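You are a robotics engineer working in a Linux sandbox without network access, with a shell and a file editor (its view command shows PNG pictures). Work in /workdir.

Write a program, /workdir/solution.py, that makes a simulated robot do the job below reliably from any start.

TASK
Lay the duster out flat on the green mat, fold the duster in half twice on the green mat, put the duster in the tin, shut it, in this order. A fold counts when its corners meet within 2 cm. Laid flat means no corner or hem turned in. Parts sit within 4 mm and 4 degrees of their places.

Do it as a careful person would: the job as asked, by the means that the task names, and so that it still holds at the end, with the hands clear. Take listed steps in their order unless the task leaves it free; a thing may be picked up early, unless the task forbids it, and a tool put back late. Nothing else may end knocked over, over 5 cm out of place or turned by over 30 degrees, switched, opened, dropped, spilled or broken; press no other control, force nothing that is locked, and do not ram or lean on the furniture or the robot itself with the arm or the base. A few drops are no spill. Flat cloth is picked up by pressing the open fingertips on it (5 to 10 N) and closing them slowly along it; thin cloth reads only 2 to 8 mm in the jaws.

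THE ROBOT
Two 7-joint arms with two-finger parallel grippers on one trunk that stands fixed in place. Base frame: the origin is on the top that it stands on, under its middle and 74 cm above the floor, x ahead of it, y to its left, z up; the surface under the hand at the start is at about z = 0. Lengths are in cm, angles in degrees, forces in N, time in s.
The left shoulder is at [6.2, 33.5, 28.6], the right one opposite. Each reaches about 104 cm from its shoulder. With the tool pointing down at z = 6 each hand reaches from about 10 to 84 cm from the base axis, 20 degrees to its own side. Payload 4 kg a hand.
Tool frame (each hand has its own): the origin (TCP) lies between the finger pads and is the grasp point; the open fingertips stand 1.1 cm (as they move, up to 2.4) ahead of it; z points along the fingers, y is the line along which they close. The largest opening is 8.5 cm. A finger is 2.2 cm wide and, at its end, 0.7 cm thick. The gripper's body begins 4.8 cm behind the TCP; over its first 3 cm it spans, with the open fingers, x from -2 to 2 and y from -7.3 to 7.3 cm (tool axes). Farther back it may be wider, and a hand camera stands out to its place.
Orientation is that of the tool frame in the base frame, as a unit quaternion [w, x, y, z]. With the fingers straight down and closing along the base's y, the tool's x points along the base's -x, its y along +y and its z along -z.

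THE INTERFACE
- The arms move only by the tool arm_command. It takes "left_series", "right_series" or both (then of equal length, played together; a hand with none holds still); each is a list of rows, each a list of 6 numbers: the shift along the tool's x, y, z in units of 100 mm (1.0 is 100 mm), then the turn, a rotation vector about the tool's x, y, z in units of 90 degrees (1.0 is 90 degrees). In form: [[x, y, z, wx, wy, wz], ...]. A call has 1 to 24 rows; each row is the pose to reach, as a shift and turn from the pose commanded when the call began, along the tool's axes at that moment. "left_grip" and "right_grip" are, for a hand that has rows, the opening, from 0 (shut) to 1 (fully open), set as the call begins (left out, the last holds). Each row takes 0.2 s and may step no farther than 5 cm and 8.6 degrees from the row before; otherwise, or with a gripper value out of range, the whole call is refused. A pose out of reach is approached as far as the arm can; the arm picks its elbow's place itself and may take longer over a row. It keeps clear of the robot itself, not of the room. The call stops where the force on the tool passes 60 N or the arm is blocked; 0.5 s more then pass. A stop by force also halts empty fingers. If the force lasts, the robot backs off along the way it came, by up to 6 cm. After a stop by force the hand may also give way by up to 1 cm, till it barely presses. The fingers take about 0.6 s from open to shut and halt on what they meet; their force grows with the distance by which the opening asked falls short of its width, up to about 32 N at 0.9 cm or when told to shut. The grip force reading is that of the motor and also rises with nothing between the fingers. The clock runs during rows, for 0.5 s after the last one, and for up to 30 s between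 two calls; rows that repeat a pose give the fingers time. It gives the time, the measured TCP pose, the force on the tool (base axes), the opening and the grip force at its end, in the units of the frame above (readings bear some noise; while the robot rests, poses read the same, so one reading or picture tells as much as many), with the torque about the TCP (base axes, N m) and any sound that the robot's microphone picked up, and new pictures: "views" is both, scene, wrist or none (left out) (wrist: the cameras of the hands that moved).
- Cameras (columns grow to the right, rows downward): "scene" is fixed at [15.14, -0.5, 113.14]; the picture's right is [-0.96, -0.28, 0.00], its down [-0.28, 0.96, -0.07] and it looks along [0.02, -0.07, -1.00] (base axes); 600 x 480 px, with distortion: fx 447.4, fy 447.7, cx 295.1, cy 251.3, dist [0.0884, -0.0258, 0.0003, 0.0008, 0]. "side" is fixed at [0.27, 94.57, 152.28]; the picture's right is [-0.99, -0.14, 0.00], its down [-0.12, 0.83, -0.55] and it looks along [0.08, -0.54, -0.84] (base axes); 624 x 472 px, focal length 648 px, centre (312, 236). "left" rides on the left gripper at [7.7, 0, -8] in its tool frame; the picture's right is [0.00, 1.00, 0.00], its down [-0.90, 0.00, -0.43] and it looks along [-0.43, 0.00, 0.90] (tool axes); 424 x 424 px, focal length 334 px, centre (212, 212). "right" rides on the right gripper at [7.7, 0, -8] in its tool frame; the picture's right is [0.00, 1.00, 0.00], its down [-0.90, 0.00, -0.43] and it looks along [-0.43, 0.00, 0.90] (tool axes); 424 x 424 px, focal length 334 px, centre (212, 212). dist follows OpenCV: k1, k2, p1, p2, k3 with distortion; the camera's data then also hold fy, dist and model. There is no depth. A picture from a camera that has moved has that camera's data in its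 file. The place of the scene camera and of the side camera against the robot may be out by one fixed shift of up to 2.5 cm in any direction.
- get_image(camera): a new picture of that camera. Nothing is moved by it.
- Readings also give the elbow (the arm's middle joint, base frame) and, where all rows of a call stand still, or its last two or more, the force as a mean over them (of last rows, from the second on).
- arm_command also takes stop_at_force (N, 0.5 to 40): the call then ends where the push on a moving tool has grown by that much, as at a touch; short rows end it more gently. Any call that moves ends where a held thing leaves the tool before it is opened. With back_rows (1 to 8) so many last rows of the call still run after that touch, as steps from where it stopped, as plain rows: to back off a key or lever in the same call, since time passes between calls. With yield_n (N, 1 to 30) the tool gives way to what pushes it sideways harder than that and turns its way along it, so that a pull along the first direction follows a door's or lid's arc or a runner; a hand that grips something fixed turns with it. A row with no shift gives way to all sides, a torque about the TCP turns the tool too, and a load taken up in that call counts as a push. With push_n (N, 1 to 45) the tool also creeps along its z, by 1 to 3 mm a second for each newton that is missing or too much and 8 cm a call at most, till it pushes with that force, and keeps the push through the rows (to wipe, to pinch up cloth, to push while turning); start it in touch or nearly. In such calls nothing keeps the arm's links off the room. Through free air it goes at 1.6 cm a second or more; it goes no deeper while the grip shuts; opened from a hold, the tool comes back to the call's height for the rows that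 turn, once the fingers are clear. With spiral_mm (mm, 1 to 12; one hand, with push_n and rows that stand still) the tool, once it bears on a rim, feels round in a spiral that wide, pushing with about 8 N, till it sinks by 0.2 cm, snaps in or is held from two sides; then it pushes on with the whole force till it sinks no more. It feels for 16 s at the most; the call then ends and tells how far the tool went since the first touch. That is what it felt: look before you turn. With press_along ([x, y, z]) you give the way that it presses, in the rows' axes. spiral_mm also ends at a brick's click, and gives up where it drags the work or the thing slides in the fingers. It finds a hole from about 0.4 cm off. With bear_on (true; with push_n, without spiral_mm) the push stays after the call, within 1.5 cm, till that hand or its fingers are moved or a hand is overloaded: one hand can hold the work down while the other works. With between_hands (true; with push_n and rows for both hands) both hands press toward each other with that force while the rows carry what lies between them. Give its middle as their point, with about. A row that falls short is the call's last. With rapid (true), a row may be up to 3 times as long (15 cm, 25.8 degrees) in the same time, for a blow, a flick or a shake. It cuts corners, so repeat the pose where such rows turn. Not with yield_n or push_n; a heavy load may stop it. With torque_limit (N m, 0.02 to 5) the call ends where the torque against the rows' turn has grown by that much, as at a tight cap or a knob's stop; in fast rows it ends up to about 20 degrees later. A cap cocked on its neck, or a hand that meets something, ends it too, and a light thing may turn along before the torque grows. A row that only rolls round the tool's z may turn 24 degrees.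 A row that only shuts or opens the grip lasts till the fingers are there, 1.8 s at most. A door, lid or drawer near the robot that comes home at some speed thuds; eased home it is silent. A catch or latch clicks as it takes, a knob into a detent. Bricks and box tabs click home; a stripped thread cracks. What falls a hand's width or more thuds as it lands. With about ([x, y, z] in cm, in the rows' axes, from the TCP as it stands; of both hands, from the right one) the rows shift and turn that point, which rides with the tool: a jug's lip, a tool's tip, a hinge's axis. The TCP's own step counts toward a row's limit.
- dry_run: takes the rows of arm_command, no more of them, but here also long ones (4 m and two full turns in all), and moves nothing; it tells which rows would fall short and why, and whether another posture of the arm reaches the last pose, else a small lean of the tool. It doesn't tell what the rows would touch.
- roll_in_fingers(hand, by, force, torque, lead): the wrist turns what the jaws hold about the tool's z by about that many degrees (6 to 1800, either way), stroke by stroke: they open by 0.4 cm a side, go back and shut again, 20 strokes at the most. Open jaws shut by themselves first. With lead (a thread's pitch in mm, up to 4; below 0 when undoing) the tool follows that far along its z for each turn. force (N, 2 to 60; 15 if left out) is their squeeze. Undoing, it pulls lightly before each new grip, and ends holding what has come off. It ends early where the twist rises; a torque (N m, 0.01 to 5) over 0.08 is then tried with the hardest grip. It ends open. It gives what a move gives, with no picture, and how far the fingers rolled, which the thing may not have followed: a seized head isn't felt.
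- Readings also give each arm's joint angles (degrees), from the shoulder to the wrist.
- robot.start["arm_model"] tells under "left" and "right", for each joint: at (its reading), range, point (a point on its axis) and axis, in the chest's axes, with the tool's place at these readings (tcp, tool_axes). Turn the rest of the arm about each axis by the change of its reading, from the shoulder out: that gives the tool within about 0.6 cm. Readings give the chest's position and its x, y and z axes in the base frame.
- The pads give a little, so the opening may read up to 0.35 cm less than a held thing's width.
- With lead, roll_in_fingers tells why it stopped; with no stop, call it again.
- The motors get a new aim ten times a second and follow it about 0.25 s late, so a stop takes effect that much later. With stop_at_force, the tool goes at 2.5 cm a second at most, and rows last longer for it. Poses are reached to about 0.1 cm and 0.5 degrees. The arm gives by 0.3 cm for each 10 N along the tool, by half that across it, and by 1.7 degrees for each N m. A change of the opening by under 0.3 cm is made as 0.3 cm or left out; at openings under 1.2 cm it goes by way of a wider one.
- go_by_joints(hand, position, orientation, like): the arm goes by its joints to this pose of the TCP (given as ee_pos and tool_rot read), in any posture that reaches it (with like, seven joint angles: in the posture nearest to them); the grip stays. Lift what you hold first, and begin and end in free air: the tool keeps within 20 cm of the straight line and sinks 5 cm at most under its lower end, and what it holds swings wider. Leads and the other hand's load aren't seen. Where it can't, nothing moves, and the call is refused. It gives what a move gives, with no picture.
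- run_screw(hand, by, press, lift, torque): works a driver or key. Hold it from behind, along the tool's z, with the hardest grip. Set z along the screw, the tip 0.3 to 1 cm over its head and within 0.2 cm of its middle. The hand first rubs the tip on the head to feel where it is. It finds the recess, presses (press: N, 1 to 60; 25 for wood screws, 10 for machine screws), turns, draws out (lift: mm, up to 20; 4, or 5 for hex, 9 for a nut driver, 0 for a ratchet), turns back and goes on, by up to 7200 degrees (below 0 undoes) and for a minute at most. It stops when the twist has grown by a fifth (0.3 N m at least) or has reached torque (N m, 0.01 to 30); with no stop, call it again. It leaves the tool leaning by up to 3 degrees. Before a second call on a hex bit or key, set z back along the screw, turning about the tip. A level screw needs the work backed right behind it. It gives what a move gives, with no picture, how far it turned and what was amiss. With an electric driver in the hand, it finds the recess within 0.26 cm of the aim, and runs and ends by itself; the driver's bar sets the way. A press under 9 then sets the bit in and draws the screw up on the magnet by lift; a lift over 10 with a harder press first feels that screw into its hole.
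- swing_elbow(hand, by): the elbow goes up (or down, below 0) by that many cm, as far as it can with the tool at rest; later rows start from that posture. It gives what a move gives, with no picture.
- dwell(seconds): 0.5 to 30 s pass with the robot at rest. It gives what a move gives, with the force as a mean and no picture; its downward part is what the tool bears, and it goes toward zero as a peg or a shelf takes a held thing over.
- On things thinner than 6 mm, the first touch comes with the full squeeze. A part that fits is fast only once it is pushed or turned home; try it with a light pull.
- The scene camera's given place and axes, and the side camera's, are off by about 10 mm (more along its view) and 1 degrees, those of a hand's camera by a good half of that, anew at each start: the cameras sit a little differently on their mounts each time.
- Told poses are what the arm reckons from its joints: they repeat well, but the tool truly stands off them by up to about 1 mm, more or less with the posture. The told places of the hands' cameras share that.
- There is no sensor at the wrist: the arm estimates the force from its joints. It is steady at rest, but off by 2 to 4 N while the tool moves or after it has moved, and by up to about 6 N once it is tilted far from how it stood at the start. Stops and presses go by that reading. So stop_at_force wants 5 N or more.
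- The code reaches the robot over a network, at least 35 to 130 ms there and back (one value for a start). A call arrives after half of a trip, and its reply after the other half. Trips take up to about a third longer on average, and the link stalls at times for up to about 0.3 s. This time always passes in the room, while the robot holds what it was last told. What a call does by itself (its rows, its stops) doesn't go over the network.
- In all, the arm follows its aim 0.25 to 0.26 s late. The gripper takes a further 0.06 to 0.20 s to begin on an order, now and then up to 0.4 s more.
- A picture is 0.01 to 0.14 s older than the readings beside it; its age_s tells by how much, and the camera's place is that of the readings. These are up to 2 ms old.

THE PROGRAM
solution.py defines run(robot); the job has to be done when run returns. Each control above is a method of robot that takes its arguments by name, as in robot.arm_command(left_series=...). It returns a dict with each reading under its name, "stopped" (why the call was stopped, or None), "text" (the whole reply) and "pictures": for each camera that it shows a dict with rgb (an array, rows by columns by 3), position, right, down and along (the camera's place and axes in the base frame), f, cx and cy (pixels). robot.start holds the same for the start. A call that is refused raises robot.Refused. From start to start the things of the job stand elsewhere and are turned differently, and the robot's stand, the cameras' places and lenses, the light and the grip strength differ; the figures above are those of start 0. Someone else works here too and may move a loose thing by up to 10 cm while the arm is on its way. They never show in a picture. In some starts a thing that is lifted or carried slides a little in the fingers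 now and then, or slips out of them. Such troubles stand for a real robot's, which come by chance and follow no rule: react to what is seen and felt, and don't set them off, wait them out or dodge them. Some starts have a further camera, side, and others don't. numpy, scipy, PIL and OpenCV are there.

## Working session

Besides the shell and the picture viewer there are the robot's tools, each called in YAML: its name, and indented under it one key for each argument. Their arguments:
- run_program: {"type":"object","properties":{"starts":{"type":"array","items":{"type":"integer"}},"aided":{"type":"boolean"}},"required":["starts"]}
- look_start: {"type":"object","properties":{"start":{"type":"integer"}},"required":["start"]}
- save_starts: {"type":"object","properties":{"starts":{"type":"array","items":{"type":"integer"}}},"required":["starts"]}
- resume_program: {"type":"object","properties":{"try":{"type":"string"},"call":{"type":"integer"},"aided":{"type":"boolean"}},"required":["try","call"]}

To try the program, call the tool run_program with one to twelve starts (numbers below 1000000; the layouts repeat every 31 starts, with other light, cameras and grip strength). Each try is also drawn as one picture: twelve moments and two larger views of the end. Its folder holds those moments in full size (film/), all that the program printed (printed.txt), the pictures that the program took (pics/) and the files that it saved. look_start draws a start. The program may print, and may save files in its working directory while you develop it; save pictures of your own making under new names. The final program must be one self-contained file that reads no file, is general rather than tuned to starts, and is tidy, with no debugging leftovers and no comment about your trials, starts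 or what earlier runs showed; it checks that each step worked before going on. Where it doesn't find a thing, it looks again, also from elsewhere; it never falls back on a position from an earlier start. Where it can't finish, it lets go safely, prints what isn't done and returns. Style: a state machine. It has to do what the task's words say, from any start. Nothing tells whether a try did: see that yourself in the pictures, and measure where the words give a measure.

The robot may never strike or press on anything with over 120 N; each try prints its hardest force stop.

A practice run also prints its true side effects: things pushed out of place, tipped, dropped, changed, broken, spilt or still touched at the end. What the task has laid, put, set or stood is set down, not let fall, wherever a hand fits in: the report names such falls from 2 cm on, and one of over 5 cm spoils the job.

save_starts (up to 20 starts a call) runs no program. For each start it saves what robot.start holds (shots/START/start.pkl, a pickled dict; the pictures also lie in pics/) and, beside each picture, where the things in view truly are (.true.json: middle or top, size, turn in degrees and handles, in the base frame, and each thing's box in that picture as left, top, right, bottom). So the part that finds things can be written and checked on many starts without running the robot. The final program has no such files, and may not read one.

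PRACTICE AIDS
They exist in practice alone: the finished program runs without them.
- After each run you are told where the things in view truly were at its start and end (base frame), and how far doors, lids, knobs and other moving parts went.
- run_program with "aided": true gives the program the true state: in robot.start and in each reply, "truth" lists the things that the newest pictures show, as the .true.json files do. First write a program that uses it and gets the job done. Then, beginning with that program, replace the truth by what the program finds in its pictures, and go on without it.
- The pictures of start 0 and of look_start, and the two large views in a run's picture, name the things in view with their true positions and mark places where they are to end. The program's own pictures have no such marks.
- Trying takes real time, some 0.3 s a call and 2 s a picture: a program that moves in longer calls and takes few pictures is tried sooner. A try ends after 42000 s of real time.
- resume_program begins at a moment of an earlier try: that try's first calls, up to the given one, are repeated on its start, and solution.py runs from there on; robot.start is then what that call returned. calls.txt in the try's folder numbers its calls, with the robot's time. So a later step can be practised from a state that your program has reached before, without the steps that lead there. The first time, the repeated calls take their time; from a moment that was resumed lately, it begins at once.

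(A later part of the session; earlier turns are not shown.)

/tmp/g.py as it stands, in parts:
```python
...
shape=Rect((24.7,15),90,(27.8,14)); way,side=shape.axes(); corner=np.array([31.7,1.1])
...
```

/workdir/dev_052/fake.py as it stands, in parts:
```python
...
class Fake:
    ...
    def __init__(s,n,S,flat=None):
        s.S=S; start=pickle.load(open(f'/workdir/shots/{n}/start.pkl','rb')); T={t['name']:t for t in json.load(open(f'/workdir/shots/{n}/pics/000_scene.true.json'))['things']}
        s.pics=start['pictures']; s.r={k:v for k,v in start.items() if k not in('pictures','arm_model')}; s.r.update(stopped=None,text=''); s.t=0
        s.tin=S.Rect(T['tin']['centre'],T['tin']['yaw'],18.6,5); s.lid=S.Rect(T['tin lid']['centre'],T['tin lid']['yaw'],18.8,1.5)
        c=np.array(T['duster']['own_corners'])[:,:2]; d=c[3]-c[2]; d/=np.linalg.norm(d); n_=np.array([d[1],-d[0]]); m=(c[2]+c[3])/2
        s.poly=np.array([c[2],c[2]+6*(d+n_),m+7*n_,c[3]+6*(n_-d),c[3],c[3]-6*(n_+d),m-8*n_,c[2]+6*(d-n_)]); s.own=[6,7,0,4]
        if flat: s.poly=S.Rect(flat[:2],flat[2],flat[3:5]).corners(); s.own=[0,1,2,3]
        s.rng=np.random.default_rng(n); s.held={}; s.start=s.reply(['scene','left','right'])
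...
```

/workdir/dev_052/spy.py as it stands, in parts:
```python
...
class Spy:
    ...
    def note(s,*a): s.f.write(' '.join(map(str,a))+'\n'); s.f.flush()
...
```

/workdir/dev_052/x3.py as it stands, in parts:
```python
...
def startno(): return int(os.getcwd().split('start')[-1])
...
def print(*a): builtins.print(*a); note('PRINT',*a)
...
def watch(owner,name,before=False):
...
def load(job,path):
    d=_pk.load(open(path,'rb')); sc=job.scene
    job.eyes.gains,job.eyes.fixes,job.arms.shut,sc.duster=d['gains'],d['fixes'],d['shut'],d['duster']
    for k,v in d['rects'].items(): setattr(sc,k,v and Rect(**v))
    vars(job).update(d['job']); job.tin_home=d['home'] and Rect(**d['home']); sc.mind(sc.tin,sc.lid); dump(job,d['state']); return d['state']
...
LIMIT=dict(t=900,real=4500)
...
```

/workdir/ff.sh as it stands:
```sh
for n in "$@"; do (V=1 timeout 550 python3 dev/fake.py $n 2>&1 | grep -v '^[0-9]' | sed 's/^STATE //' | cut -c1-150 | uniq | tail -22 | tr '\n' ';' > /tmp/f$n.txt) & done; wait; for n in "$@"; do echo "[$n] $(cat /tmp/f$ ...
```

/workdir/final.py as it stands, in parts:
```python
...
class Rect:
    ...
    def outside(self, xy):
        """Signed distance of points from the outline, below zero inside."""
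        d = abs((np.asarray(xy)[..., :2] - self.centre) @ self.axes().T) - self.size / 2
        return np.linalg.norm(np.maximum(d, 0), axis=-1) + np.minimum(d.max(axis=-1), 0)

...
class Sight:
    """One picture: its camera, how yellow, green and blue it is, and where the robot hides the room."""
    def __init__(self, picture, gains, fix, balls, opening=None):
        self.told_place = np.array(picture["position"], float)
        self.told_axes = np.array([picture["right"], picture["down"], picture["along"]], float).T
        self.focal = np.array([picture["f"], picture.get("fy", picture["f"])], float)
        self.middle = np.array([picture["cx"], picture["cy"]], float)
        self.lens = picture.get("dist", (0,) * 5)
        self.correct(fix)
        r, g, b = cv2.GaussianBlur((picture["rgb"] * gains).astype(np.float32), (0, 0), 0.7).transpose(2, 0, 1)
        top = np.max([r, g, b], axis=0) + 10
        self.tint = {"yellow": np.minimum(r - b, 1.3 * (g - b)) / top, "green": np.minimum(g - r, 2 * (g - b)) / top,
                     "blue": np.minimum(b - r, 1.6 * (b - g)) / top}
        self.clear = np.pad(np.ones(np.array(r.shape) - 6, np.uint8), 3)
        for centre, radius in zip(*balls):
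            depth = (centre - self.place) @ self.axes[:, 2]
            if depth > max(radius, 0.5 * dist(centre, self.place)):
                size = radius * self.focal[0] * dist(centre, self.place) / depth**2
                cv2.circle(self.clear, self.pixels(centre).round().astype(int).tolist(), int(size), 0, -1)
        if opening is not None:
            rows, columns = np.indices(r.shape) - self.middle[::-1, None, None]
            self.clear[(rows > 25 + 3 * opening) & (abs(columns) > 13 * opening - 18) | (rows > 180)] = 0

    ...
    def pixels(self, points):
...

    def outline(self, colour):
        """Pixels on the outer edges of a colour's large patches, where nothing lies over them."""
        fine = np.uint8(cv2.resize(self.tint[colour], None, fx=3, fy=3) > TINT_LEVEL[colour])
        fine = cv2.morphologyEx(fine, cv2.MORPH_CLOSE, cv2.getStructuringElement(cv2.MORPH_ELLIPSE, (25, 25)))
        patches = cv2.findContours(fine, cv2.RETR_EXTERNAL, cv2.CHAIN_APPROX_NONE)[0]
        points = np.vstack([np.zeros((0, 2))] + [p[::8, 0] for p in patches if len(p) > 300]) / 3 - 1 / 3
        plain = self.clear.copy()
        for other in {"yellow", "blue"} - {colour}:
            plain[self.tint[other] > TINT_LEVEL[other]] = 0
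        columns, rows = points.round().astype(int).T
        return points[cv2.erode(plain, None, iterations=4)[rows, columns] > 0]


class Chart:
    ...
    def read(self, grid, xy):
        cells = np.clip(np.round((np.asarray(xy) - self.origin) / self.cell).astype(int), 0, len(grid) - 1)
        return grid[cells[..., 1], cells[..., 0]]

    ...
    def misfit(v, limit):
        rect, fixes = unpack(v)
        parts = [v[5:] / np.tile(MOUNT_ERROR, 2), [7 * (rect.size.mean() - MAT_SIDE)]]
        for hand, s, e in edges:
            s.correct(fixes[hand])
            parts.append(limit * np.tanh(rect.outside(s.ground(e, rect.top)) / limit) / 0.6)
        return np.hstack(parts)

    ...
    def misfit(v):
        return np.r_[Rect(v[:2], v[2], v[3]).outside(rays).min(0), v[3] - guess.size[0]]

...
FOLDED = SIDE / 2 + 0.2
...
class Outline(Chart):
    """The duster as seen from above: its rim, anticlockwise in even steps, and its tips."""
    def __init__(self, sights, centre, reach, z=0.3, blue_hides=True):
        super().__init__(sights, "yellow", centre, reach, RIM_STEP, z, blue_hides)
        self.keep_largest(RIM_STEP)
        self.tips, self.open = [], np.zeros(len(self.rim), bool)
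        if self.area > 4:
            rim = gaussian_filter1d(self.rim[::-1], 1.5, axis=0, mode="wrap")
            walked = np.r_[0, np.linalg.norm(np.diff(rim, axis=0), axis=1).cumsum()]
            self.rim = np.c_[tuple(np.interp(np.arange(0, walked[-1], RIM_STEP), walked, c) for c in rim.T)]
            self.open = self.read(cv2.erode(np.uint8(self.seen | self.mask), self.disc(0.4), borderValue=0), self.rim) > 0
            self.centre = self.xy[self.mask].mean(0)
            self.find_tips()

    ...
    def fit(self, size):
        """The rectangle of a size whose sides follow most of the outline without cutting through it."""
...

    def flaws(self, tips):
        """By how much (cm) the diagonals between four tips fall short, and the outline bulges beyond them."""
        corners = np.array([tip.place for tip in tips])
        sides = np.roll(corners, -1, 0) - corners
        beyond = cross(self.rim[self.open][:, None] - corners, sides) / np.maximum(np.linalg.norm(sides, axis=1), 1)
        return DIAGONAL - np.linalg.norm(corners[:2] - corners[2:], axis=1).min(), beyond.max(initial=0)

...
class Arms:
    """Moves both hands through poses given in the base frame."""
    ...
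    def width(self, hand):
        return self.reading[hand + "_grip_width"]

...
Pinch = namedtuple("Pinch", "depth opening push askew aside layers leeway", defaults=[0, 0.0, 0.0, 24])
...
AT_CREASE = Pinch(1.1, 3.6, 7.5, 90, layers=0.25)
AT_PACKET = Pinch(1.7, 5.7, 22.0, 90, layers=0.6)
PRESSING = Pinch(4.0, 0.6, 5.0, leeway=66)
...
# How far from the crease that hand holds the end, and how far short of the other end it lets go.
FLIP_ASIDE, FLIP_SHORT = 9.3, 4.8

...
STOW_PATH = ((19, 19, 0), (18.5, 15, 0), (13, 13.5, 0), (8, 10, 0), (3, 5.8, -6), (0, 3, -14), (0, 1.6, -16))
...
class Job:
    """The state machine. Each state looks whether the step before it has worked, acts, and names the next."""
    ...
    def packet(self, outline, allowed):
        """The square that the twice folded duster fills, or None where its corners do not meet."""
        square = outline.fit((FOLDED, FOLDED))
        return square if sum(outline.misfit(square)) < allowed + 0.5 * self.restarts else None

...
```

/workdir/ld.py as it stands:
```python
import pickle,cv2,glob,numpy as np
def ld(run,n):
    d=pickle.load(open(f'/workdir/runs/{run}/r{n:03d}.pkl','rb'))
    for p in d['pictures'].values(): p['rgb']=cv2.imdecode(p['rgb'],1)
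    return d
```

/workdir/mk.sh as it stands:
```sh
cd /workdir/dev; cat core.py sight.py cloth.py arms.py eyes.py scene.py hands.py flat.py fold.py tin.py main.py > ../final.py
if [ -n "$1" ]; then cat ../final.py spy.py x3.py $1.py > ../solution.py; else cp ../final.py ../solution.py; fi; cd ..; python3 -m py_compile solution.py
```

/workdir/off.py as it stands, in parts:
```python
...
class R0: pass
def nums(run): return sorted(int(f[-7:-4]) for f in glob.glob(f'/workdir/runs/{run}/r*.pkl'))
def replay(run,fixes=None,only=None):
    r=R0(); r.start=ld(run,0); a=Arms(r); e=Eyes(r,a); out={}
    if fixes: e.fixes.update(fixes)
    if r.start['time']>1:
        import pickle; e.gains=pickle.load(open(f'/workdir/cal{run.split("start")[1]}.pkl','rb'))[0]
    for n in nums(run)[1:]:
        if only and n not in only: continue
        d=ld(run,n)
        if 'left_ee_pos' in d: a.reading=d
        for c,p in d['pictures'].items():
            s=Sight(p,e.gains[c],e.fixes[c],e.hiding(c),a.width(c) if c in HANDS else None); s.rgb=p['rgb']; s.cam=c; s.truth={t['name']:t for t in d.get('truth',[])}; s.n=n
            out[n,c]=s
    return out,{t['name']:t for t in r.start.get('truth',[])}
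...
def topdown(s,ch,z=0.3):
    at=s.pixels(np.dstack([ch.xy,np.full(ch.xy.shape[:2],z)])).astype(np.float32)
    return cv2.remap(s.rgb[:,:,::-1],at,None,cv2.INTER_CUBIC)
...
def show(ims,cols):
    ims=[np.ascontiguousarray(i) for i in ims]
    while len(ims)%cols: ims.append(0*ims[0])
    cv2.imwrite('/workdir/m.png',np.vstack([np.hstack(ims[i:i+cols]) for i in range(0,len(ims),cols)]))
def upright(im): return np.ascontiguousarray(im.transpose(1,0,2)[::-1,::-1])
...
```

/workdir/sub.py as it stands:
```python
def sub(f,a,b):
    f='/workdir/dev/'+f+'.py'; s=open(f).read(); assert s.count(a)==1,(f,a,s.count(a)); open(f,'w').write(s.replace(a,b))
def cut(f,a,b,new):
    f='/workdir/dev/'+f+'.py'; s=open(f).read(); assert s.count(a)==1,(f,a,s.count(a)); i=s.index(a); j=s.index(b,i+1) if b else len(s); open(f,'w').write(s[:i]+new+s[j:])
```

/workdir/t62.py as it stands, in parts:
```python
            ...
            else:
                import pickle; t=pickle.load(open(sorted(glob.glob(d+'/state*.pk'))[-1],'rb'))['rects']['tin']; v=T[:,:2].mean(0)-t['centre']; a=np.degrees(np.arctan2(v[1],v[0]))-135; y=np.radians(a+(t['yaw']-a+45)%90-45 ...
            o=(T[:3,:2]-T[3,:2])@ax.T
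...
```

```bash
cd /workdir; for s in 158 160 165 167 181 163 161 173 157; do python3 - $s <<'E'
import sys,re,ast,numpy as np
d='runs/045_start'+sys.argv[1]; st=None; out=[]; pend=False
for l in open(d+'/log.txt'):
    if l.startswith('STATE'): st=l.split()[1]; pend=True
    if l.startswith('>> P'): pend=True; out.append(l[3:20].strip())
    if l.startswith('== pinch') and st in('stow','check_folds'): out.append('p'+l.split('->')[1].strip()[0])
    if l.startswith('    T') and pend and st in('check_folds','stow','check_tin'):
        T=np.array(ast.literal_eval(l[6:l.index(' top')])); out.append('%s %.1f top%s'%(st[-5:],np.linalg.norm(T[:,None]-T,axis=-1).max(),l.split(' top ')[1].split()[0])); pend=False
print(sys.argv[1],' | '.join(out)[:330])
E
done; grep -n "def take_packet" -A16 dev_045/tin.py | cut -c1-170; grep -n "AT_PACKET\|STOW_PATH =" dev_04[0245]/{hands,tin}.py | grep " = " | cut -c1-150
```

```text
158 P begin | folds 0.9 top2.2 | pT | P held 4.0 0.48 | folds 2.1 top25.2 | P begin | stow 2.0 top3.1 | pT | P held 5.0 0.53 | stow 2.3 top25.9 | P begin
160 P begin | folds 1.4 top2.0 | P begin | stow 1.4 top2.0 | pT | P held 4.0 0.48 | stow 2.6 top25.1 | P begin | k_tin 1.9 top3.3
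165 P begin | folds 1.2 top2.1 | P begin | stow 1.2 top2.1 | pT | P held 4.0 0.48 | stow 2.0 top25.1 | P begin | k_tin 1.2 top3.5
167 P begin | folds 1.2 top2.6 | P begin | stow 1.2 top2.6 | pT | P held 4.0 0.52 | stow 2.6 top25.1 | P begin | k_tin 3.3 top3.6
181 P begin | folds 0.9 top1.9 | P begin | stow 0.9 top1.9 | pT | P held 4.0 0.37 | stow 1.5 top25.0 | P begin | k_tin 2.2 top3.3
163 P begin | folds 1.4 top2.2 | pT | pT | P held 4.0 0.36 | folds 3.4 top25.7 | P begin | stow 3.9 top4.4 | pT | P held 5.0 0.63 | stow 6.1 top27.8 | P begin
161 P begin | folds 0.8 top1.9 | P begin | stow 0.8 top1.9 | pT | pT | pT | P held 4.0 0.4 | stow 3.2 top25.9 | P begin
173 P begin | folds 1.8 top2.1 | pT | pT | pT | pT | P held 4.0 0.36 | folds 3.6 top25.0
157 P begin | folds 1.1 top2.3 | P begin | stow 1.1 top2.3 | pT | P held 5.0 0.41 | stow 2.6 top25.5 | P begin | k_tin 5.4 top4.5
49:def take_packet(hands, outline, packet):
50-    """Pinches the folded duster at the middle of its second fold; gives how much of it that takes up."""
51-    hands.scene.park("left")
52-    hands.take_layers("right", packet.centre, packet.yaw + 180, AT_PACKET, outline)
53-    return AT_PACKET.depth + AT_PACKET.opening / 2
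54-
55-
56-def stow_packet(hands, outline, packet):
57-    """Lifts the folded duster by its second fold and draws it into the tin."""
58-    def route(way):
59-        end = tin.centre + last * unit(way)
60-        return [pose(end - before * unit(way), z, way + grip, lean, way) for before, z, lean in STOW_PATH]
61-
62-    scene, arms, tin, hand = hands.scene, hands.arms, hands.scene.tin, "right"
63-    last = min(FOLDED / 2 + 0.7 - take_packet(hands, outline, packet), 4.2)
64-    p = arms.where(hand)
65-    grip = nearest(90, p[3] - packet.yaw, 180)
dev_040/hands.py:13:AT_PACKET = Pinch(1.7, 5.2, 10.0, 90, 0.0, 0.6)
dev_044/hands.py:13:AT_PACKET = Pinch(1.7, 5.7, 10.0, 90, 0.0, 0.6)
dev_045/hands.py:14:AT_PACKET = Pinch(1.7, 5.7, 10.0, 90, 0.0, 0.6)
dev_040/tin.py:6:STOW_PATH = ((19, 19, 0), (18.5, 15, 0), (13, 13.5, 0), (8, 10, 0), (3, 5.8, -6), (0, 3, -14), (0, 1.6, -16))
dev_044/tin.py:6:STOW_PATH = ((19, 19, 0), (18.5, 15, 0), (13, 13.5, 0), (8, 10, 0), (3, 5.8, -6), (0, 3, -14), (0, 1.6, -16))
dev_045/tin.py:6:STOW_PATH = ((19, 19, 0), (18.5, 15, 0), (13, 13.5, 0), (8, 10, 0), (3, 5.8, -6), (0, 3, -14), (0, 1.6, -16))
```

```bash
cd /workdir; for r in 051_start439 051_start462 050_start408 052_start1023 052_start1053; do grep -E "^[0-9]+ arm_" runs/$r/log.txt | awk -v r=$r '{split($3,a,"=");split($4,b,"="); if(a[2]>400 && !d){print r,a[2],b[2]; d=1}}'; done
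cat > t68.py <<'E'
from off import *
import pickle,ast
from t62 import rows
res=[];ims=[]
for d in sorted(glob.glob('runs/04[6-9]_start*')+glob.glob('runs/05[012]_start*')):
    run=d[5:]; L=open(d+'/log.txt').read(); st=pickle.load(open(sorted(glob.glob(d+'/state*.pk'))[-1],'rb'))
    for m in re.finditer(r'STATE check_folds after call (\d+)',L):
        ns=[x for x in nums(run) if x>int(m[1])]
        if not ns: continue
        D=ld(run,ns[0]); 
        if 'right' not in D['pictures']: continue
        r=R0(); r.start=D; a=Arms(r); p=D['pictures']['right']; s=Sight(p,st['gains']['right'],st['fixes']['right'],((),()),a.width('right')); s.rgb=p['rgb']
        o=Outline([s],(24,21),14); sq=o.fit((FOLDED,FOLDED)); mis=sum(o.misfit(sq))
        t={t['name']:t for t in D.get('truth',[])}.get('duster'); sp=-1
        if t: T=np.array(t['own_corners']); sp=np.linalg.norm(T[:,None]-T,axis=-1).max()
        if run=='052_start1027': sp=9
        light=np.log(cv2.GaussianBlur(p['rgb'][:,:,:2].astype(np.float32).mean(2),(0,0),.7)+10)
        B=cv2.remap(light,s.pixels(np.dstack([o.xy,np.full(o.xy.shape[:2],.9)])).astype(np.float32),None,cv2.INTER_LINEAR)
        G=np.hypot(*np.gradient(cv2.GaussianBlur(B,(0,0),2),.1)); inner=sq.outside(o.xy)<-2.0
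        f=[np.percentile(G[inner],99),np.percentile(G[inner],96)]
        if mis<1.5:
            res.append((f[0],f[1],run,round(sp,1),round(mis,2)))
            im=upright(topdown(s,o,.9))[40:-40,40:-40].copy(); cv2.putText(im,f'{run[9:]} s{sp:.1f} m{mis:.2f} g{f[0]:.2f}',(2,12),0,.42,(0,0,255)); ims.append((f[0],im))
for r in sorted(res)[::-1]: print('%.2f %.2f'%r[:2],*r[2:],end=' | ')
show([i for _,i in sorted(ims,key=lambda x:-x[0])[:27]],9)
E
python3 t68.py
```

```text
051_start439 400.6 1708
051_start462 401.1 1430
050_start408 401.0 2706
052_start1023 400.6 1404
052_start1053 402.3 1369
0.48 0.42 047_start339 1.3 1.0 | 0.36 0.18 052_start1027 9 0.53 | 0.15 0.11 048_start353 1.9 1.04 | 0.13 0.09 046_start192 2.0 0.71 | 0.12 0.06 052_start1047 -1 0.42 | 0.12 0.08 050_start411 4.0 1.25 | 0.11 0.08 051_start442 1.3 0.6 | 0.10 0.08 047_start326 2.8 1.17 | 0.10 0.08 047_start321 2.4 1.39 | 0.10 0.08 047_start337 5.1 1.05 | 0.10 0.07 050_start421 1.9 0.79 | 0.09 0.07 050_start412 0.9 0.62 | 0.09 0.07 046_start254 1.8 1.2 | 0.09 0.07 051_start447 2.6 0.75 | 0.09 0.07 050_start416 1.5 0.6 | 0.09 0.07 047_start319 1.3 1.37 | 0.09 0.07 048_start363 1.5 0.45 | 0.09 0.06 051_start459 0.8 0.61 | 0.09 0.06 050_start408 1.3 0.43 | 0.09 0.06 051_start438 1.4 0.63 | 0.09 0.06 052_start1048 -1 0.55 | 0.08 0.07 051_start442 1.0 0.4 | 0.08 0.07 050_start407 1.2 0.77 | 0.08 0.06 049_start393 1.1 0.57 | 0.08 0.06 047_start314 1.2 0.56 | 0.08 0.06 049_start377 1.0 0.33 | 0.08 0.07 049_start389 0.9 0.53 | 0.08 0.07 051_start439 0.8 0.41 | 0.08 0.07 052_start1043 -1 0.55 | 0.08 0.06 052_start1033 -1 0.8 | 0.08 0.07 048_start364 1.0 0.89 | 0.08 0.06 049_start378 1.7 0.46 | 0.08 0.06 048_start343 0.8 0.4 | 0.08 0.06 050_start406 1.3 0.6 | 0.08 0.06 050_start413 1.6 0.28 | 0.08 0.06 048_start344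 0.9 0.6 | 0.07 0.06 052_start1037 -1 0.39 | 0.07 0.06 049_start392 1.9 0.93 | 0.07 0.06 052_start1042 -1 0.47 | 0.07 0.06 051_start445 1.0 0.28 | 0.07 0.06 049_start398 1.1 0.3 | 0.07 0.06 049_start390 1.3 0.56 | 0.07 0.06 051_start458 0.8 0.51 | 0.07 0.05 050_start410 0.8 0.43 | 0.07 0.06 048_start341 1.2 0.56 | 0.07 0.05 050_start415 1.0 0.37 | 0.07 0.06 049_start380 1.3 0.37 | 0.07 0.05 048_start348 1.2 0.52 | 0.07 0.05 050_start417 1.4 0.59 | 0.07 0.06 052_start1023 -1 0.43 | 0.07 0.05 052_start1032 -1 0.41 | 0.07 0.06 051_start451 1.4 0.49 | 0.06 0.05 051_start452 1.7 0.74 | 0.06 0.05 049_start391 1.3 0.42 | 0.06 0.05 052_start1053 -1 0.36 | 0.06 0.06 052_start1028 -1 0.42 | 0.06 0.05 048_start368 0.9 0.4 | 0.06 0.05 050_start414 0.9 0.41 | 0.06 0.05 051_start462 0.9 0.45 | 0.06 0.05 048_start347 2.2 0.57 | 
```

View /workdir/m.png

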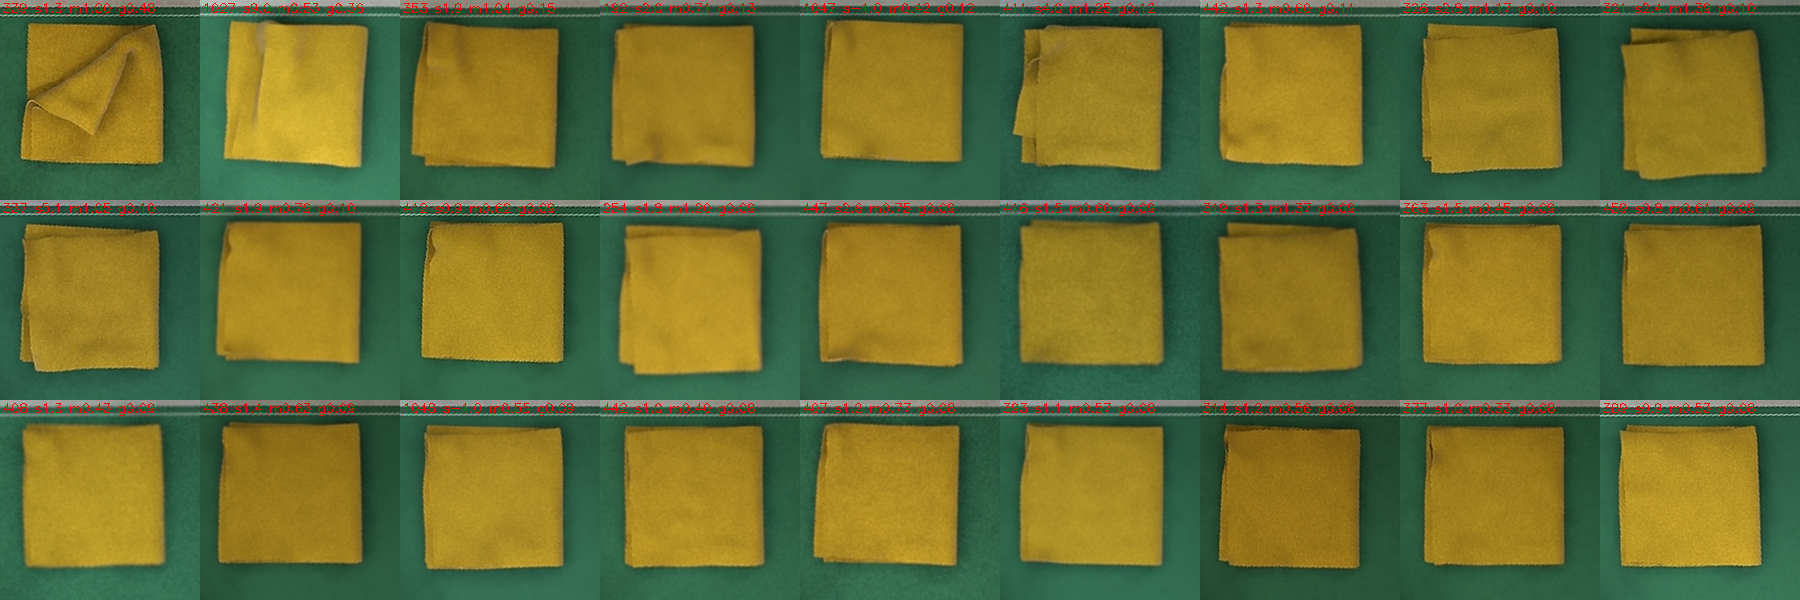

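```bash
cd /workdir; cat > e5.py <<'E'
from sub import *
sub('sight','''        self.clear = np.pad(''','''        self.light = np.log((r + g) / 2 + 10)
        self.clear = np.pad(''')
sub('sight','''    def outline(self, colour):''','''    def shading(self, xy, z, cell):
        """How steeply the brightness changes, as a share per cm, on a grid of places at the level z."""
        at = self.pixels(np.dstack([xy, np.full(xy.shape[:2], z)])).astype(np.float32)
        light = cv2.GaussianBlur(cv2.remap(self.light, at, None, cv2.INTER_LINEAR), (0, 0), 0.2 / cell)
        return np.hypot(*np.gradient(light, cell))

    def outline(self, colour):''')
sub('cloth','''        self.tips, self.open = [], np.zeros(len(self.rim), bool)''','''        self.sights, self.tips, self.open = sights, [], np.zeros(len(self.rim), bool)''')
sub('cloth','''    def flaws(self, tips):''','''    def ruffled(self, rect):
        """Whether a loose edge or a ridge shows well inside a rectangle."""
        shading = np.min([sight.shading(self.xy, 0.9, self.cell) for sight in self.sights], axis=0)
        return np.percentile(shading[rect.outside(self.xy) < -2], 99) > 0.22

    def flaws(self, tips):''')
sub('main','''        square = outline.fit((FOLDED, FOLDED))
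        return square if sum(outline.misfit(square)) < allowed + 0.5 * self.restarts else None''','''        square = outline.fit((FOLDED, FOLDED + OVERHANG))
        ruffled = self.restarts < 2 and outline.ruffled(square)
        return None if ruffled or sum(outline.misfit(square)) > allowed + 0.5 * self.restarts else square''')
sub('fold','''FLIP_ASIDE, FLIP_SHORT = 9.3, 4.8''','''FLIP_ASIDE, FLIP_SHORT = 9.3, 4.35
# That leaves the upper half a little long, for it draws back when the folded duster is lifted.
OVERHANG = 0.2''')
sub('hands','AT_PACKET = Pinch(1.7, 5.7, 22.0, 90, layers=0.6)','AT_PACKET = Pinch(2.0, 6.4, 15.0, 90, layers=0.6)')
E
python3 e5.py; cat > dev/s18.py <<'E'

STARTS=[1114,1088,1093,1098,1103,1108,1113,1087,1092,1097,1102,1107]
def idx(): return STARTS.index(startno()) if startno() in STARTS else startno()%12
LIMIT.update(t=700,real=2350)
watch(None,'straighten_strip',True); watch(Spreader,'rub_out',True); watch(Job,'start_over',True); watch(Outline,'ruffled')
_begin=begin
def begin(robot):
    global AT_PACKET,STOW_PATH
    i=idx(); AT_PACKET=AT_PACKET._replace(push=(12.,19.)[i//2%2])
    if i%2: STOW_PATH=[(b,z,l) for (b,z,_),l in zip(STOW_PATH,(0,-10,-25,-32,-32,-32,-30))]
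    job=_begin(robot); note('>> S',i%2,AT_PACKET.push); return job
_stow=Job.stow
def _stow2(self):
    LIMIT['look']=1
    try: return _stow(self)
    finally: LIMIT['look']=0
Job.stow=_stow2
E
sh mk.sh s18; sh ff.sh 3 8 13 18
```

```text
[3] find_things 0 0;make_room 22 31.4;make_room 31 45.6;spread 33 48.2;spread 52 75.2;spread 90 136.2;spread 103 153.6;spread 116 178.4;fold_once 123 194.8;fold_twice 150 241.2;check_folds 197 308.2;put_back 199 311.2;put_back 208 327.2;stow 210 329.8;check_tin 235 372.0;shut 237 374.6;check_lid 248 390.0;sim 396 cpu 41;
[8] find_things 0 0;make_room 22 31.4;make_room 31 46.2;spread 33 48.8;spread 52 76.2;spread 89 136.4;spread 102 153.8;fold_once 108 166.2;fold_twice 135 215.4;check_folds 182 282.4;put_back 184 285.4;put_back 193 301.6;stow 195 304.2;check_tin 220 344.2;shut 222 346.4;check_lid 232 364.4;sim 371 cpu 40;
[13] find_things 0 0;make_room 22 31.4;make_room 31 44.8;spread 33 47.4;spread 53 75.2;spread 90 136.0;spread 103 153.4;fold_once 109 165.8;fold_twice 136 214.8;check_folds 183 282.0;put_back 185 285.0;put_back 194 300.2;stow 196 302.8;check_tin 221 344.0;shut 223 346.6;check_lid 233 364.6;sim 371 cpu 38;
[18] find_things 0 0;make_room 22 31.4;make_room 31 44.8;spread 33 47.4;spread 53 74.8;spread 90 135.0;spread 103 153.0;spread 116 177.8;fold_once 123 194.2;fold_twice 150 240.4;check_folds 197 307.4;put_back 199 310.4;put_back 208 325.0;stow 210 327.6;check_tin 235 368.4;shut 237 370.6;check_lid 248 387.4;sim 395 cpu 43;
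```

run_program:
  starts: [1114,1088,1093,1098,1103,1108,1113,1087,1092,1097,1102,1107]
  aided: true

```text
start 1114: the program ran to its end; ended at 488 s after 230 calls; force stops 0; side effects: none; picture: runs/053_start1114/film.png
truly, at the start (base frame, cm): duster middle [6.1, -15.9, 2.1], its own corners [[3.3, -11.7, 0.1], [3.3, -24.4, 0.1], [2.1, -23.9, 0.2], [16.4, -9.0, 0.3]], 26% lying open; green mat top [15.0, 17.0, 0.2], turned -90.0 degrees; tin top [42.6, -10.8, 0.4], turned 28.0 degrees; tin middle [42.6, -10.8, 2.5], turned 28.0 degrees; tin lid middle [27.1, -41.3, 1.8], turned -56.0 degrees
truly, at the end (base frame, cm): duster middle [42.7, -11.7, 1.0], its own corners [[33.7, -11.7, 0.7], [33.6, -10.5, 0.6], [33.8, -10.2, 0.5], [34.9, -5.6, 0.7]], 28% lying open; green mat top [15.0, 17.0, 0.2], turned -90.0 degrees; tin top [42.6, -10.9, 0.4], turned 28.0 degrees; tin middle [42.6, -10.9, 2.5], turned 28.0 degrees; tin lid middle [42.5, -11.0, 6.1], turned -62.0 degrees; keypad phone leaflet middle [43.4, 64.0, 13.3], turned -90.0 degrees; new screen middle [24.0, 46.5, 1.3], turned -90.0 degrees; screen rest middle [23.5, 46.5, 0.6], turned -90.0 degrees; yellow scrap tray middle [8.0, 45.5, 1.3], turned -90.0 degrees

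start 1088: the program ran to its end; ended at 581 s after 282 calls; force stops 0; side effects: none; picture: runs/053_start1088/film.png
truly, at the start (base frame, cm): duster middle [9.8, -16.3, 1.7], its own corners [[6.0, -12.4, 0.1], [7.5, -27.2, 0.3], [13.6, -26.5, 0.1], [16.1, -3.4, 0.2]], 40% lying open; green mat top [15.0, 17.0, 0.2], turned -90.0 degrees; tin top [40.0, -9.5, 0.4], turned 107.0 degrees; tin middle [40.0, -9.5, 2.5], turned 107.0 degrees; tin lid middle [31.8, -34.5, 1.8], turned 77.0 degrees
truly, at the end (base frame, cm): duster middle [23.4, 15.7, 0.5], its own corners [[40.7, 6.7, 0.1], [32.2, 32.8, 0.4], [7.2, 23.6, 2.0], [14.0, -1.2, 0.7]], 96% lying open; green mat top [15.0, 17.0, 0.2], turned -90.0 degrees; tin top [54.2, -9.5, 0.4], turned 90.0 degrees; tin middle [54.2, -9.5, 2.5], turned 90.0 degrees; tin lid middle [31.8, -34.5, 1.8], turned 77.0 degrees; new screen middle [24.0, 46.5, 1.3], turned -90.0 degrees; screen rest middle [23.5, 46.5, 0.6], turned -90.0 degrees; yellow scrap tray middle [8.0, 45.5, 1.3], turned -90.0 degrees; keypad phone leaflet middle [43.4, 64.0, 13.3], turned -90.0 degrees; red battery cover middle [17.5, 64.0, 2.4], turned -90.0 degrees; inner frame middle [17.5, 64.0, 2.4], turned -90.0 degrees
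ENOUGH

start 1093: the program ran to its end; ended at 488 s after 236 calls; force stops 0; side effects: none; picture: runs/053_start1093/film.png
truly, at the start (base frame, cm): duster middle [9.6, -16.4, 2.0], its own corners [[4.8, -12.3, 0.2], [8.7, -26.4, 0.5], [11.3, -25.2, 2.4], [14.7, -4.0, 0.2]], 33% lying open; green mat top [15.0, 17.0, 0.2], turned -90.0 degrees; tin top [34.8, -1.2, 0.6], turned 165.0 degrees; tin middle [34.8, -1.2, 2.7], turned 165.0 degrees; tin lid middle [37.7, -36.8, 1.8], turned -156.0 degrees
truly, at the end (base frame, cm): duster middle [34.8, -0.7, 1.1], its own corners [[29.3, 5.9, 1.5], [31.2, 7.3, 1.9], [29.9, 7.2, 1.2], [30.3, 8.1, 0.9]], 26% lying open; green mat top [15.0, 17.0, 0.2], turned -90.0 degrees; tin top [35.0, -1.1, 0.6], turned 165.0 degrees; tin middle [35.0, -1.1, 2.7], turned 165.0 degrees; tin lid middle [35.1, -1.2, 6.2], turned 165.0 degrees; red battery cover middle [17.5, 64.0, 2.4], turned -90.0 degrees; inner frame middle [17.5, 64.0, 2.4], turned -90.0 degrees; keypad phone leaflet middle [43.4, 64.0, 13.3], turned -90.0 degrees; new screen middle [24.0, 46.5, 1.3], turned -90.0 degrees; screen rest middle [23.5, 46.5, 0.6], turned -90.0 degrees; yellow scrap tray middle [8.0, 45.5, 1.3], turned -90.0 degrees

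start 1098: the program ran to its end; ended at 556 s after 276 calls; force stops 0; side effects: none; picture: runs/053_start1098/film.png
truly, at the start (base frame, cm): duster middle [11.0, -14.7, 1.9], its own corners [[5.2, -12.3, 0.1], [7.0, -22.9, 2.4], [15.6, -25.1, 0.7], [14.3, -2.1, 0.1]], 37% lying open; green mat top [15.0, 17.0, 0.2], turned -90.0 degrees; tin top [45.9, -3.6, 0.4], turned 78.0 degrees; tin middle [45.9, -3.6, 2.5], turned 78.0 degrees; tin lid middle [37.1, -37.6, 1.8], turned 18.0 degrees
truly, at the end (base frame, cm): duster middle [45.2, -5.7, 1.1], its own corners [[40.1, 1.3, 1.8], [41.1, 2.3, 1.9], [40.6, 2.3, 1.0], [40.5, 2.1, 0.5]], 24% lying open; green mat top [15.0, 17.0, 0.2], turned -90.0 degrees; tin top [46.0, -3.5, 0.4], turned 78.0 degrees; tin middle [46.0, -3.5, 2.5], turned 78.0 degrees; tin lid middle [46.2, -3.5, 6.1], turned -13.0 degrees; red battery cover middle [17.5, 64.0, 2.4], turned -90.0 degrees; inner frame middle [17.5, 64.0, 2.4], turned -90.0 degrees; keypad phone leaflet middle [43.4, 64.0, 13.3], turned -90.0 degrees; new screen middle [24.0, 46.5, 1.3], turned -90.0 degrees; screen rest middle [23.5, 46.5, 0.6], turned -90.0 degrees; yellow scrap tray middle [8.0, 45.5, 1.3], turned -90.0 degrees

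start 1103: the program ran to its end; ended at 584 s after 267 calls; force stops 0; side effects: none; picture: runs/053_start1103/film.png
truly, at the start (base frame, cm): duster middle [5.9, -16.4, 1.6], its own corners [[1.4, -11.7, 0.1], [3.3, -25.5, 0.5], [10.5, -27.0, 2.5], [10.3, -3.1, 0.1]], 38% lying open; green mat top [15.0, 17.0, 0.2], turned -90.0 degrees; tin top [48.5, 1.0, 0.4], turned -90.0 degrees; tin middle [48.5, 1.0, 2.5], turned -90.0 degrees; tin lid middle [31.1, -39.0, 1.8], turned -119.0 degrees
truly, at the end (base frame, cm): duster middle [20.8, 11.9, 0.9], its own corners [[30.8, 26.2, 0.9], [34.2, -0.9, 1.2], [13.5, -0.7, 0.3], [11.2, 20.9, 4.2]], 79% lying open; green mat top [15.0, 17.0, 0.2], turned -90.0 degrees; tin top [54.7, 1.0, 0.4], turned -90.0 degrees; tin middle [54.7, 1.0, 2.5], turned -90.0 degrees; tin lid middle [31.1, -39.0, 1.8], turned -119.0 degrees; new screen middle [24.0, 46.5, 1.3], turned -90.0 degrees; screen rest middle [23.5, 46.5, 0.6], turned -90.0 degrees; yellow scrap tray middle [8.0, 45.5, 1.3], turned -90.0 degrees; keypad phone leaflet middle [43.4, 64.0, 13.3], turned -90.0 degrees
ENOUGH

start 1108: the program ran to its end; ended at 478 s after 211 calls; force stops 0; side effects: pc cloth is still touched; picture: runs/053_start1108/film.png
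truly, at the start (base frame, cm): duster middle [4.2, -16.0, 2.0], its own corners [[-1.2, -15.0, 0.8], [3.2, -25.9, 0.1], [3.2, -25.8, 0.3], [8.8, -6.4, 0.1]], 22% lying open; green mat top [15.0, 17.0, 0.2], turned -90.0 degrees; tin top [35.8, -15.5, 0.4], turned 90.0 degrees; tin middle [35.8, -15.5, 2.5], turned 90.0 degrees; tin lid middle [42.3, -41.8, 1.8], turned 168.0 degrees
truly, at the end (base frame, cm): duster middle [15.0, 13.3, 0.4], its own corners [[31.3, 3.5, 0.3], [4.7, -3.0, 0.4], [-1.6, 23.3, 0.5], [25.2, 29.3, 1.8]], 98% lying open; green mat top [15.0, 17.0, 0.2], turned -90.0 degrees; tin top [39.8, -19.5, 0.4], turned 90.0 degrees; tin middle [39.8, -19.5, 2.5], turned 90.0 degrees; tin lid middle [42.3, -41.8, 1.8], turned 168.0 degrees; red battery cover middle [17.5, 64.0, 2.4], turned -90.0 degrees; new screen middle [24.0, 46.5, 1.3], turned -90.0 degrees; screen rest middle [23.5, 46.5, 0.6], turned -90.0 degrees; keypad phone leaflet middle [43.4, 64.0, 13.3], turned -90.0 degrees; yellow scrap tray middle [8.0, 45.5, 1.3], turned -90.0 degrees
spread: there is no room for the arms
spread: there is no room for the arms
spread: there is no room for the arms
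spread: there is no room for the arms
spread: there is no room for the arms
spread: there is no room for the arms
spread: there is no room for the arms
spread: there is no room for the arms
Not done: laying the duster flat on the mat, folding it twice, putting it in the tin, shutting the tin

start 1113: the program ran to its end; ended at 540 s after 253 calls; force stops 0; side effects: none; picture: runs/053_start1113/film.png
truly, at the start (base frame, cm): duster middle [6.7, -14.5, 1.7], its own corners [[2.6, -13.0, 0.1], [7.7, -24.1, 0.1], [9.5, -24.4, 0.1], [14.7, -2.1, 0.3]], 38% lying open; green mat top [15.0, 17.0, 0.2], turned -90.0 degrees; tin top [42.9, -3.5, 0.4], turned -30.0 degrees; tin middle [42.9, -3.5, 2.5], turned -30.0 degrees; tin lid middle [36.4, -35.2, 1.8], turned -154.0 degrees
truly, at the end (base frame, cm): duster middle [42.4, -4.4, 0.9], its own corners [[39.3, 4.0, 1.0], [40.5, 4.8, 0.9], [40.1, 4.5, 0.7], [40.3, 4.7, 0.5]], 26% lying open; green mat top [15.0, 17.0, 0.2], turned -90.0 degrees; tin top [43.1, -3.3, 0.4], turned -29.0 degrees; tin middle [43.1, -3.3, 2.5], turned -29.0 degrees; tin lid middle [43.2, -3.3, 6.1], turned -120.0 degrees; red battery cover middle [17.5, 64.0, 2.4], turned -90.0 degrees; inner frame middle [17.5, 64.0, 2.4], turned -90.0 degrees; keypad phone leaflet middle [43.4, 64.0, 13.3], turned -90.0 degrees; new screen middle [24.0, 46.5, 1.3], turned -90.0 degrees; screen rest middle [23.5, 46.5, 0.6], turned -90.0 degrees; yellow scrap tray middle [8.0, 45.5, 1.3], turned -90.0 degrees

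start 1087: the program ran to its end; ended at 501 s after 229 calls; force stops 0; side effects: none; picture: runs/053_start1087/film.png
truly, at the start (base frame, cm): duster middle [5.7, -14.9, 1.7], its own corners [[2.1, -11.6, 0.1], [3.3, -24.8, 0.1], [6.3, -25.8, 1.2], [14.4, -6.0, 0.1]], 36% lying open; green mat top [15.0, 17.0, 0.2], turned -90.0 degrees; tin top [42.1, -11.9, 0.4], turned -159.0 degrees; tin middle [42.1, -11.9, 2.5], turned -159.0 degrees; tin lid middle [27.0, -42.7, 1.8], turned 136.0 degrees
truly, at the end (base frame, cm): duster middle [42.1, -13.8, 0.9], its own corners [[34.0, -10.1, 1.0], [34.4, -9.1, 1.0], [33.4, -10.0, 0.9], [33.8, -10.2, 0.7]], 26% lying open; green mat top [15.0, 17.0, 0.2], turned -90.0 degrees; tin top [42.1, -12.1, 0.4], turned -160.0 degrees; tin middle [42.1, -12.1, 2.5], turned -160.0 degrees; tin lid middle [42.1, -12.3, 6.1], turned 110.0 degrees; red battery cover middle [17.5, 64.0, 2.4], turned -90.0 degrees; inner frame middle [17.5, 64.0, 2.4], turned -90.0 degrees; keypad phone leaflet middle [43.4, 64.0, 13.3], turned -90.0 degrees; new screen middle [24.0, 46.5, 1.3], turned -90.0 degrees; screen rest middle [23.5, 46.5, 0.6], turned -90.0 degrees; yellow scrap tray middle [8.0, 45.5, 1.3], turned -90.0 degrees

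start 1092: the program ran to its end; ended at 492 s after 232 calls; force stops 0; side effects: none; picture: runs/053_start1092/film.png
truly, at the start (base frame, cm): duster middle [9.1, -15.8, 1.7], its own corners [[3.7, -15.0, 0.1], [9.0, -26.4, 0.1], [13.0, -25.5, 0.3], [14.0, -2.2, 0.5]], 38% lying open; green mat top [15.0, 17.0, 0.2], turned -90.0 degrees; tin top [48.3, -1.7, 0.4], turned 23.0 degrees; tin middle [48.3, -1.7, 2.5], turned 23.0 degrees; tin lid middle [38.9, -34.9, 1.8], turned 36.0 degrees
truly, at the end (base frame, cm): duster middle [47.6, -2.9, 0.9], its own corners [[38.9, -2.1, 0.8], [38.4, -0.7, 0.8], [38.6, -1.3, 0.6], [38.9, -0.8, 0.5]], 26% lying open; green mat top [15.0, 17.0, 0.2], turned -90.0 degrees; tin top [48.4, -1.7, 0.4], turned 23.0 degrees; tin middle [48.4, -1.7, 2.5], turned 23.0 degrees; tin lid middle [48.5, -1.7, 6.1], turned 22.0 degrees; red battery cover middle [17.5, 64.0, 2.4], turned -90.0 degrees; inner frame middle [17.5, 64.0, 2.4], turned -90.0 degrees; keypad phone leaflet middle [43.4, 64.0, 13.3], turned -90.0 degrees; new screen middle [24.0, 46.5, 1.3], turned -90.0 degrees; screen rest middle [23.5, 46.5, 0.6], turned -90.0 degrees; yellow scrap tray middle [8.0, 45.5, 1.3], turned -90.0 degrees

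start 1097: the program ran to its end; ended at 565 s after 272 calls; force stops 0; side effects: none; picture: runs/053_start1097/film.png
truly, at the start (base frame, cm): duster middle [9.6, -16.7, 1.7], its own corners [[4.2, -14.1, 0.1], [10.2, -26.0, 0.5], [14.6, -26.5, 0.1], [15.7, -4.3, 0.1]], 40% lying open; green mat top [15.0, 17.0, 0.2], turned -90.0 degrees; tin top [46.4, -12.5, 0.4], turned 16.0 degrees; tin middle [46.4, -12.5, 2.5], turned 16.0 degrees; tin lid middle [38.1, -39.3, 1.8], turned 62.0 degrees
truly, at the end (base frame, cm): duster middle [47.0, -14.2, 0.9], its own corners [[39.6, -9.0, 1.4], [39.5, -8.4, 1.0], [39.0, -9.7, 0.6], [39.2, -9.5, 0.5]], 26% lying open; green mat top [15.0, 17.0, 0.2], turned -90.0 degrees; tin top [46.6, -12.6, 0.4], turned 16.0 degrees; tin middle [46.6, -12.6, 2.5], turned 16.0 degrees; tin lid middle [46.7, -12.5, 6.1], turned 106.0 degrees; keypad phone leaflet middle [43.4, 64.0, 13.3], turned -90.0 degrees; new screen middle [24.0, 46.5, 1.3], turned -90.0 degrees; screen rest middle [23.5, 46.5, 0.6], turned -90.0 degrees; yellow scrap tray middle [8.0, 45.5, 1.3], turned -90.0 degrees
shut: the lid's knob does not come into the fingers

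start 1102: the program ran to its end; ended at 681 s after 307 calls; force stops 0; side effects: none; picture: runs/053_start1102/film.png
truly, at the start (base frame, cm): duster middle [5.8, -16.9, 1.6], its own corners [[4.5, -13.2, 0.1], [4.4, -25.8, 0.2], [6.6, -27.1, 0.1], [14.0, -6.1, 0.1]], 34% lying open; green mat top [15.0, 17.0, 0.2], turned -90.0 degrees; tin top [36.8, -12.3, 0.4], turned -82.0 degrees; tin middle [36.8, -12.3, 2.5], turned -82.0 degrees; tin lid middle [41.8, -38.4, 1.8], turned 111.0 degrees
truly, at the end (base frame, cm): duster middle [36.6, -13.0, 0.9], its own corners [[29.9, -8.1, 1.2], [32.9, -9.9, 1.0], [29.1, -6.5, 1.2], [29.3, -6.3, 0.5]], 26% lying open; green mat top [15.0, 17.0, 0.2], turned -90.0 degrees; tin top [36.8, -12.5, 0.4], turned -82.0 degrees; tin middle [36.8, -12.5, 2.5], turned -82.0 degrees; tin lid middle [41.8, -38.4, 1.8], turned 111.0 degrees; screen rest middle [23.5, 46.5, 0.6], turned -90.0 degrees; yellow scrap tray middle [8.0, 45.5, 1.3], turned -90.0 degrees
ENOUGH

start 1107: the program ran to its end; ended at 589 s after 292 calls; force stops 0; side effects: none; picture: runs/053_start1107/film.png
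truly, at the start (base frame, cm): duster middle [6.4, -16.7, 2.0], its own corners [[4.3, -12.2, 0.1], [3.0, -26.5, 0.1], [9.0, -27.5, 0.1], [12.1, -6.0, 0.1]], 35% lying open; green mat top [15.0, 17.0, 0.2], turned -90.0 degrees; tin top [36.5, -13.7, 0.4], turned 95.0 degrees; tin middle [36.5, -13.7, 2.5], turned 95.0 degrees; tin lid middle [34.8, -42.9, 1.8], turned 176.0 degrees
truly, at the end (base frame, cm): duster middle [36.6, -15.2, 0.9], its own corners [[30.0, -9.3, 1.7], [30.1, -8.4, 1.3], [29.7, -9.0, 1.1], [31.3, -10.4, 0.7]], 25% lying open; green mat top [15.0, 17.0, 0.2], turned -90.0 degrees; tin top [36.9, -13.7, 0.4], turned 95.0 degrees; tin middle [36.9, -13.7, 2.5], turned 95.0 degrees; tin lid middle [34.9, -40.6, 1.8], turned 175.0 degrees; red battery cover middle [17.5, 64.0, 2.4], turned -90.0 degrees; inner frame middle [17.5, 64.0, 2.4], turned -90.0 degrees; keypad phone leaflet middle [43.4, 64.0, 13.3], turned -90.0 degrees; new screen middle [24.0, 46.5, 1.3], turned -90.0 degrees; screen rest middle [23.5, 46.5, 0.6], turned -90.0 degrees; yellow scrap tray middle [8.0, 45.5, 1.3], turned -90.0 degrees
ENOUGH
```

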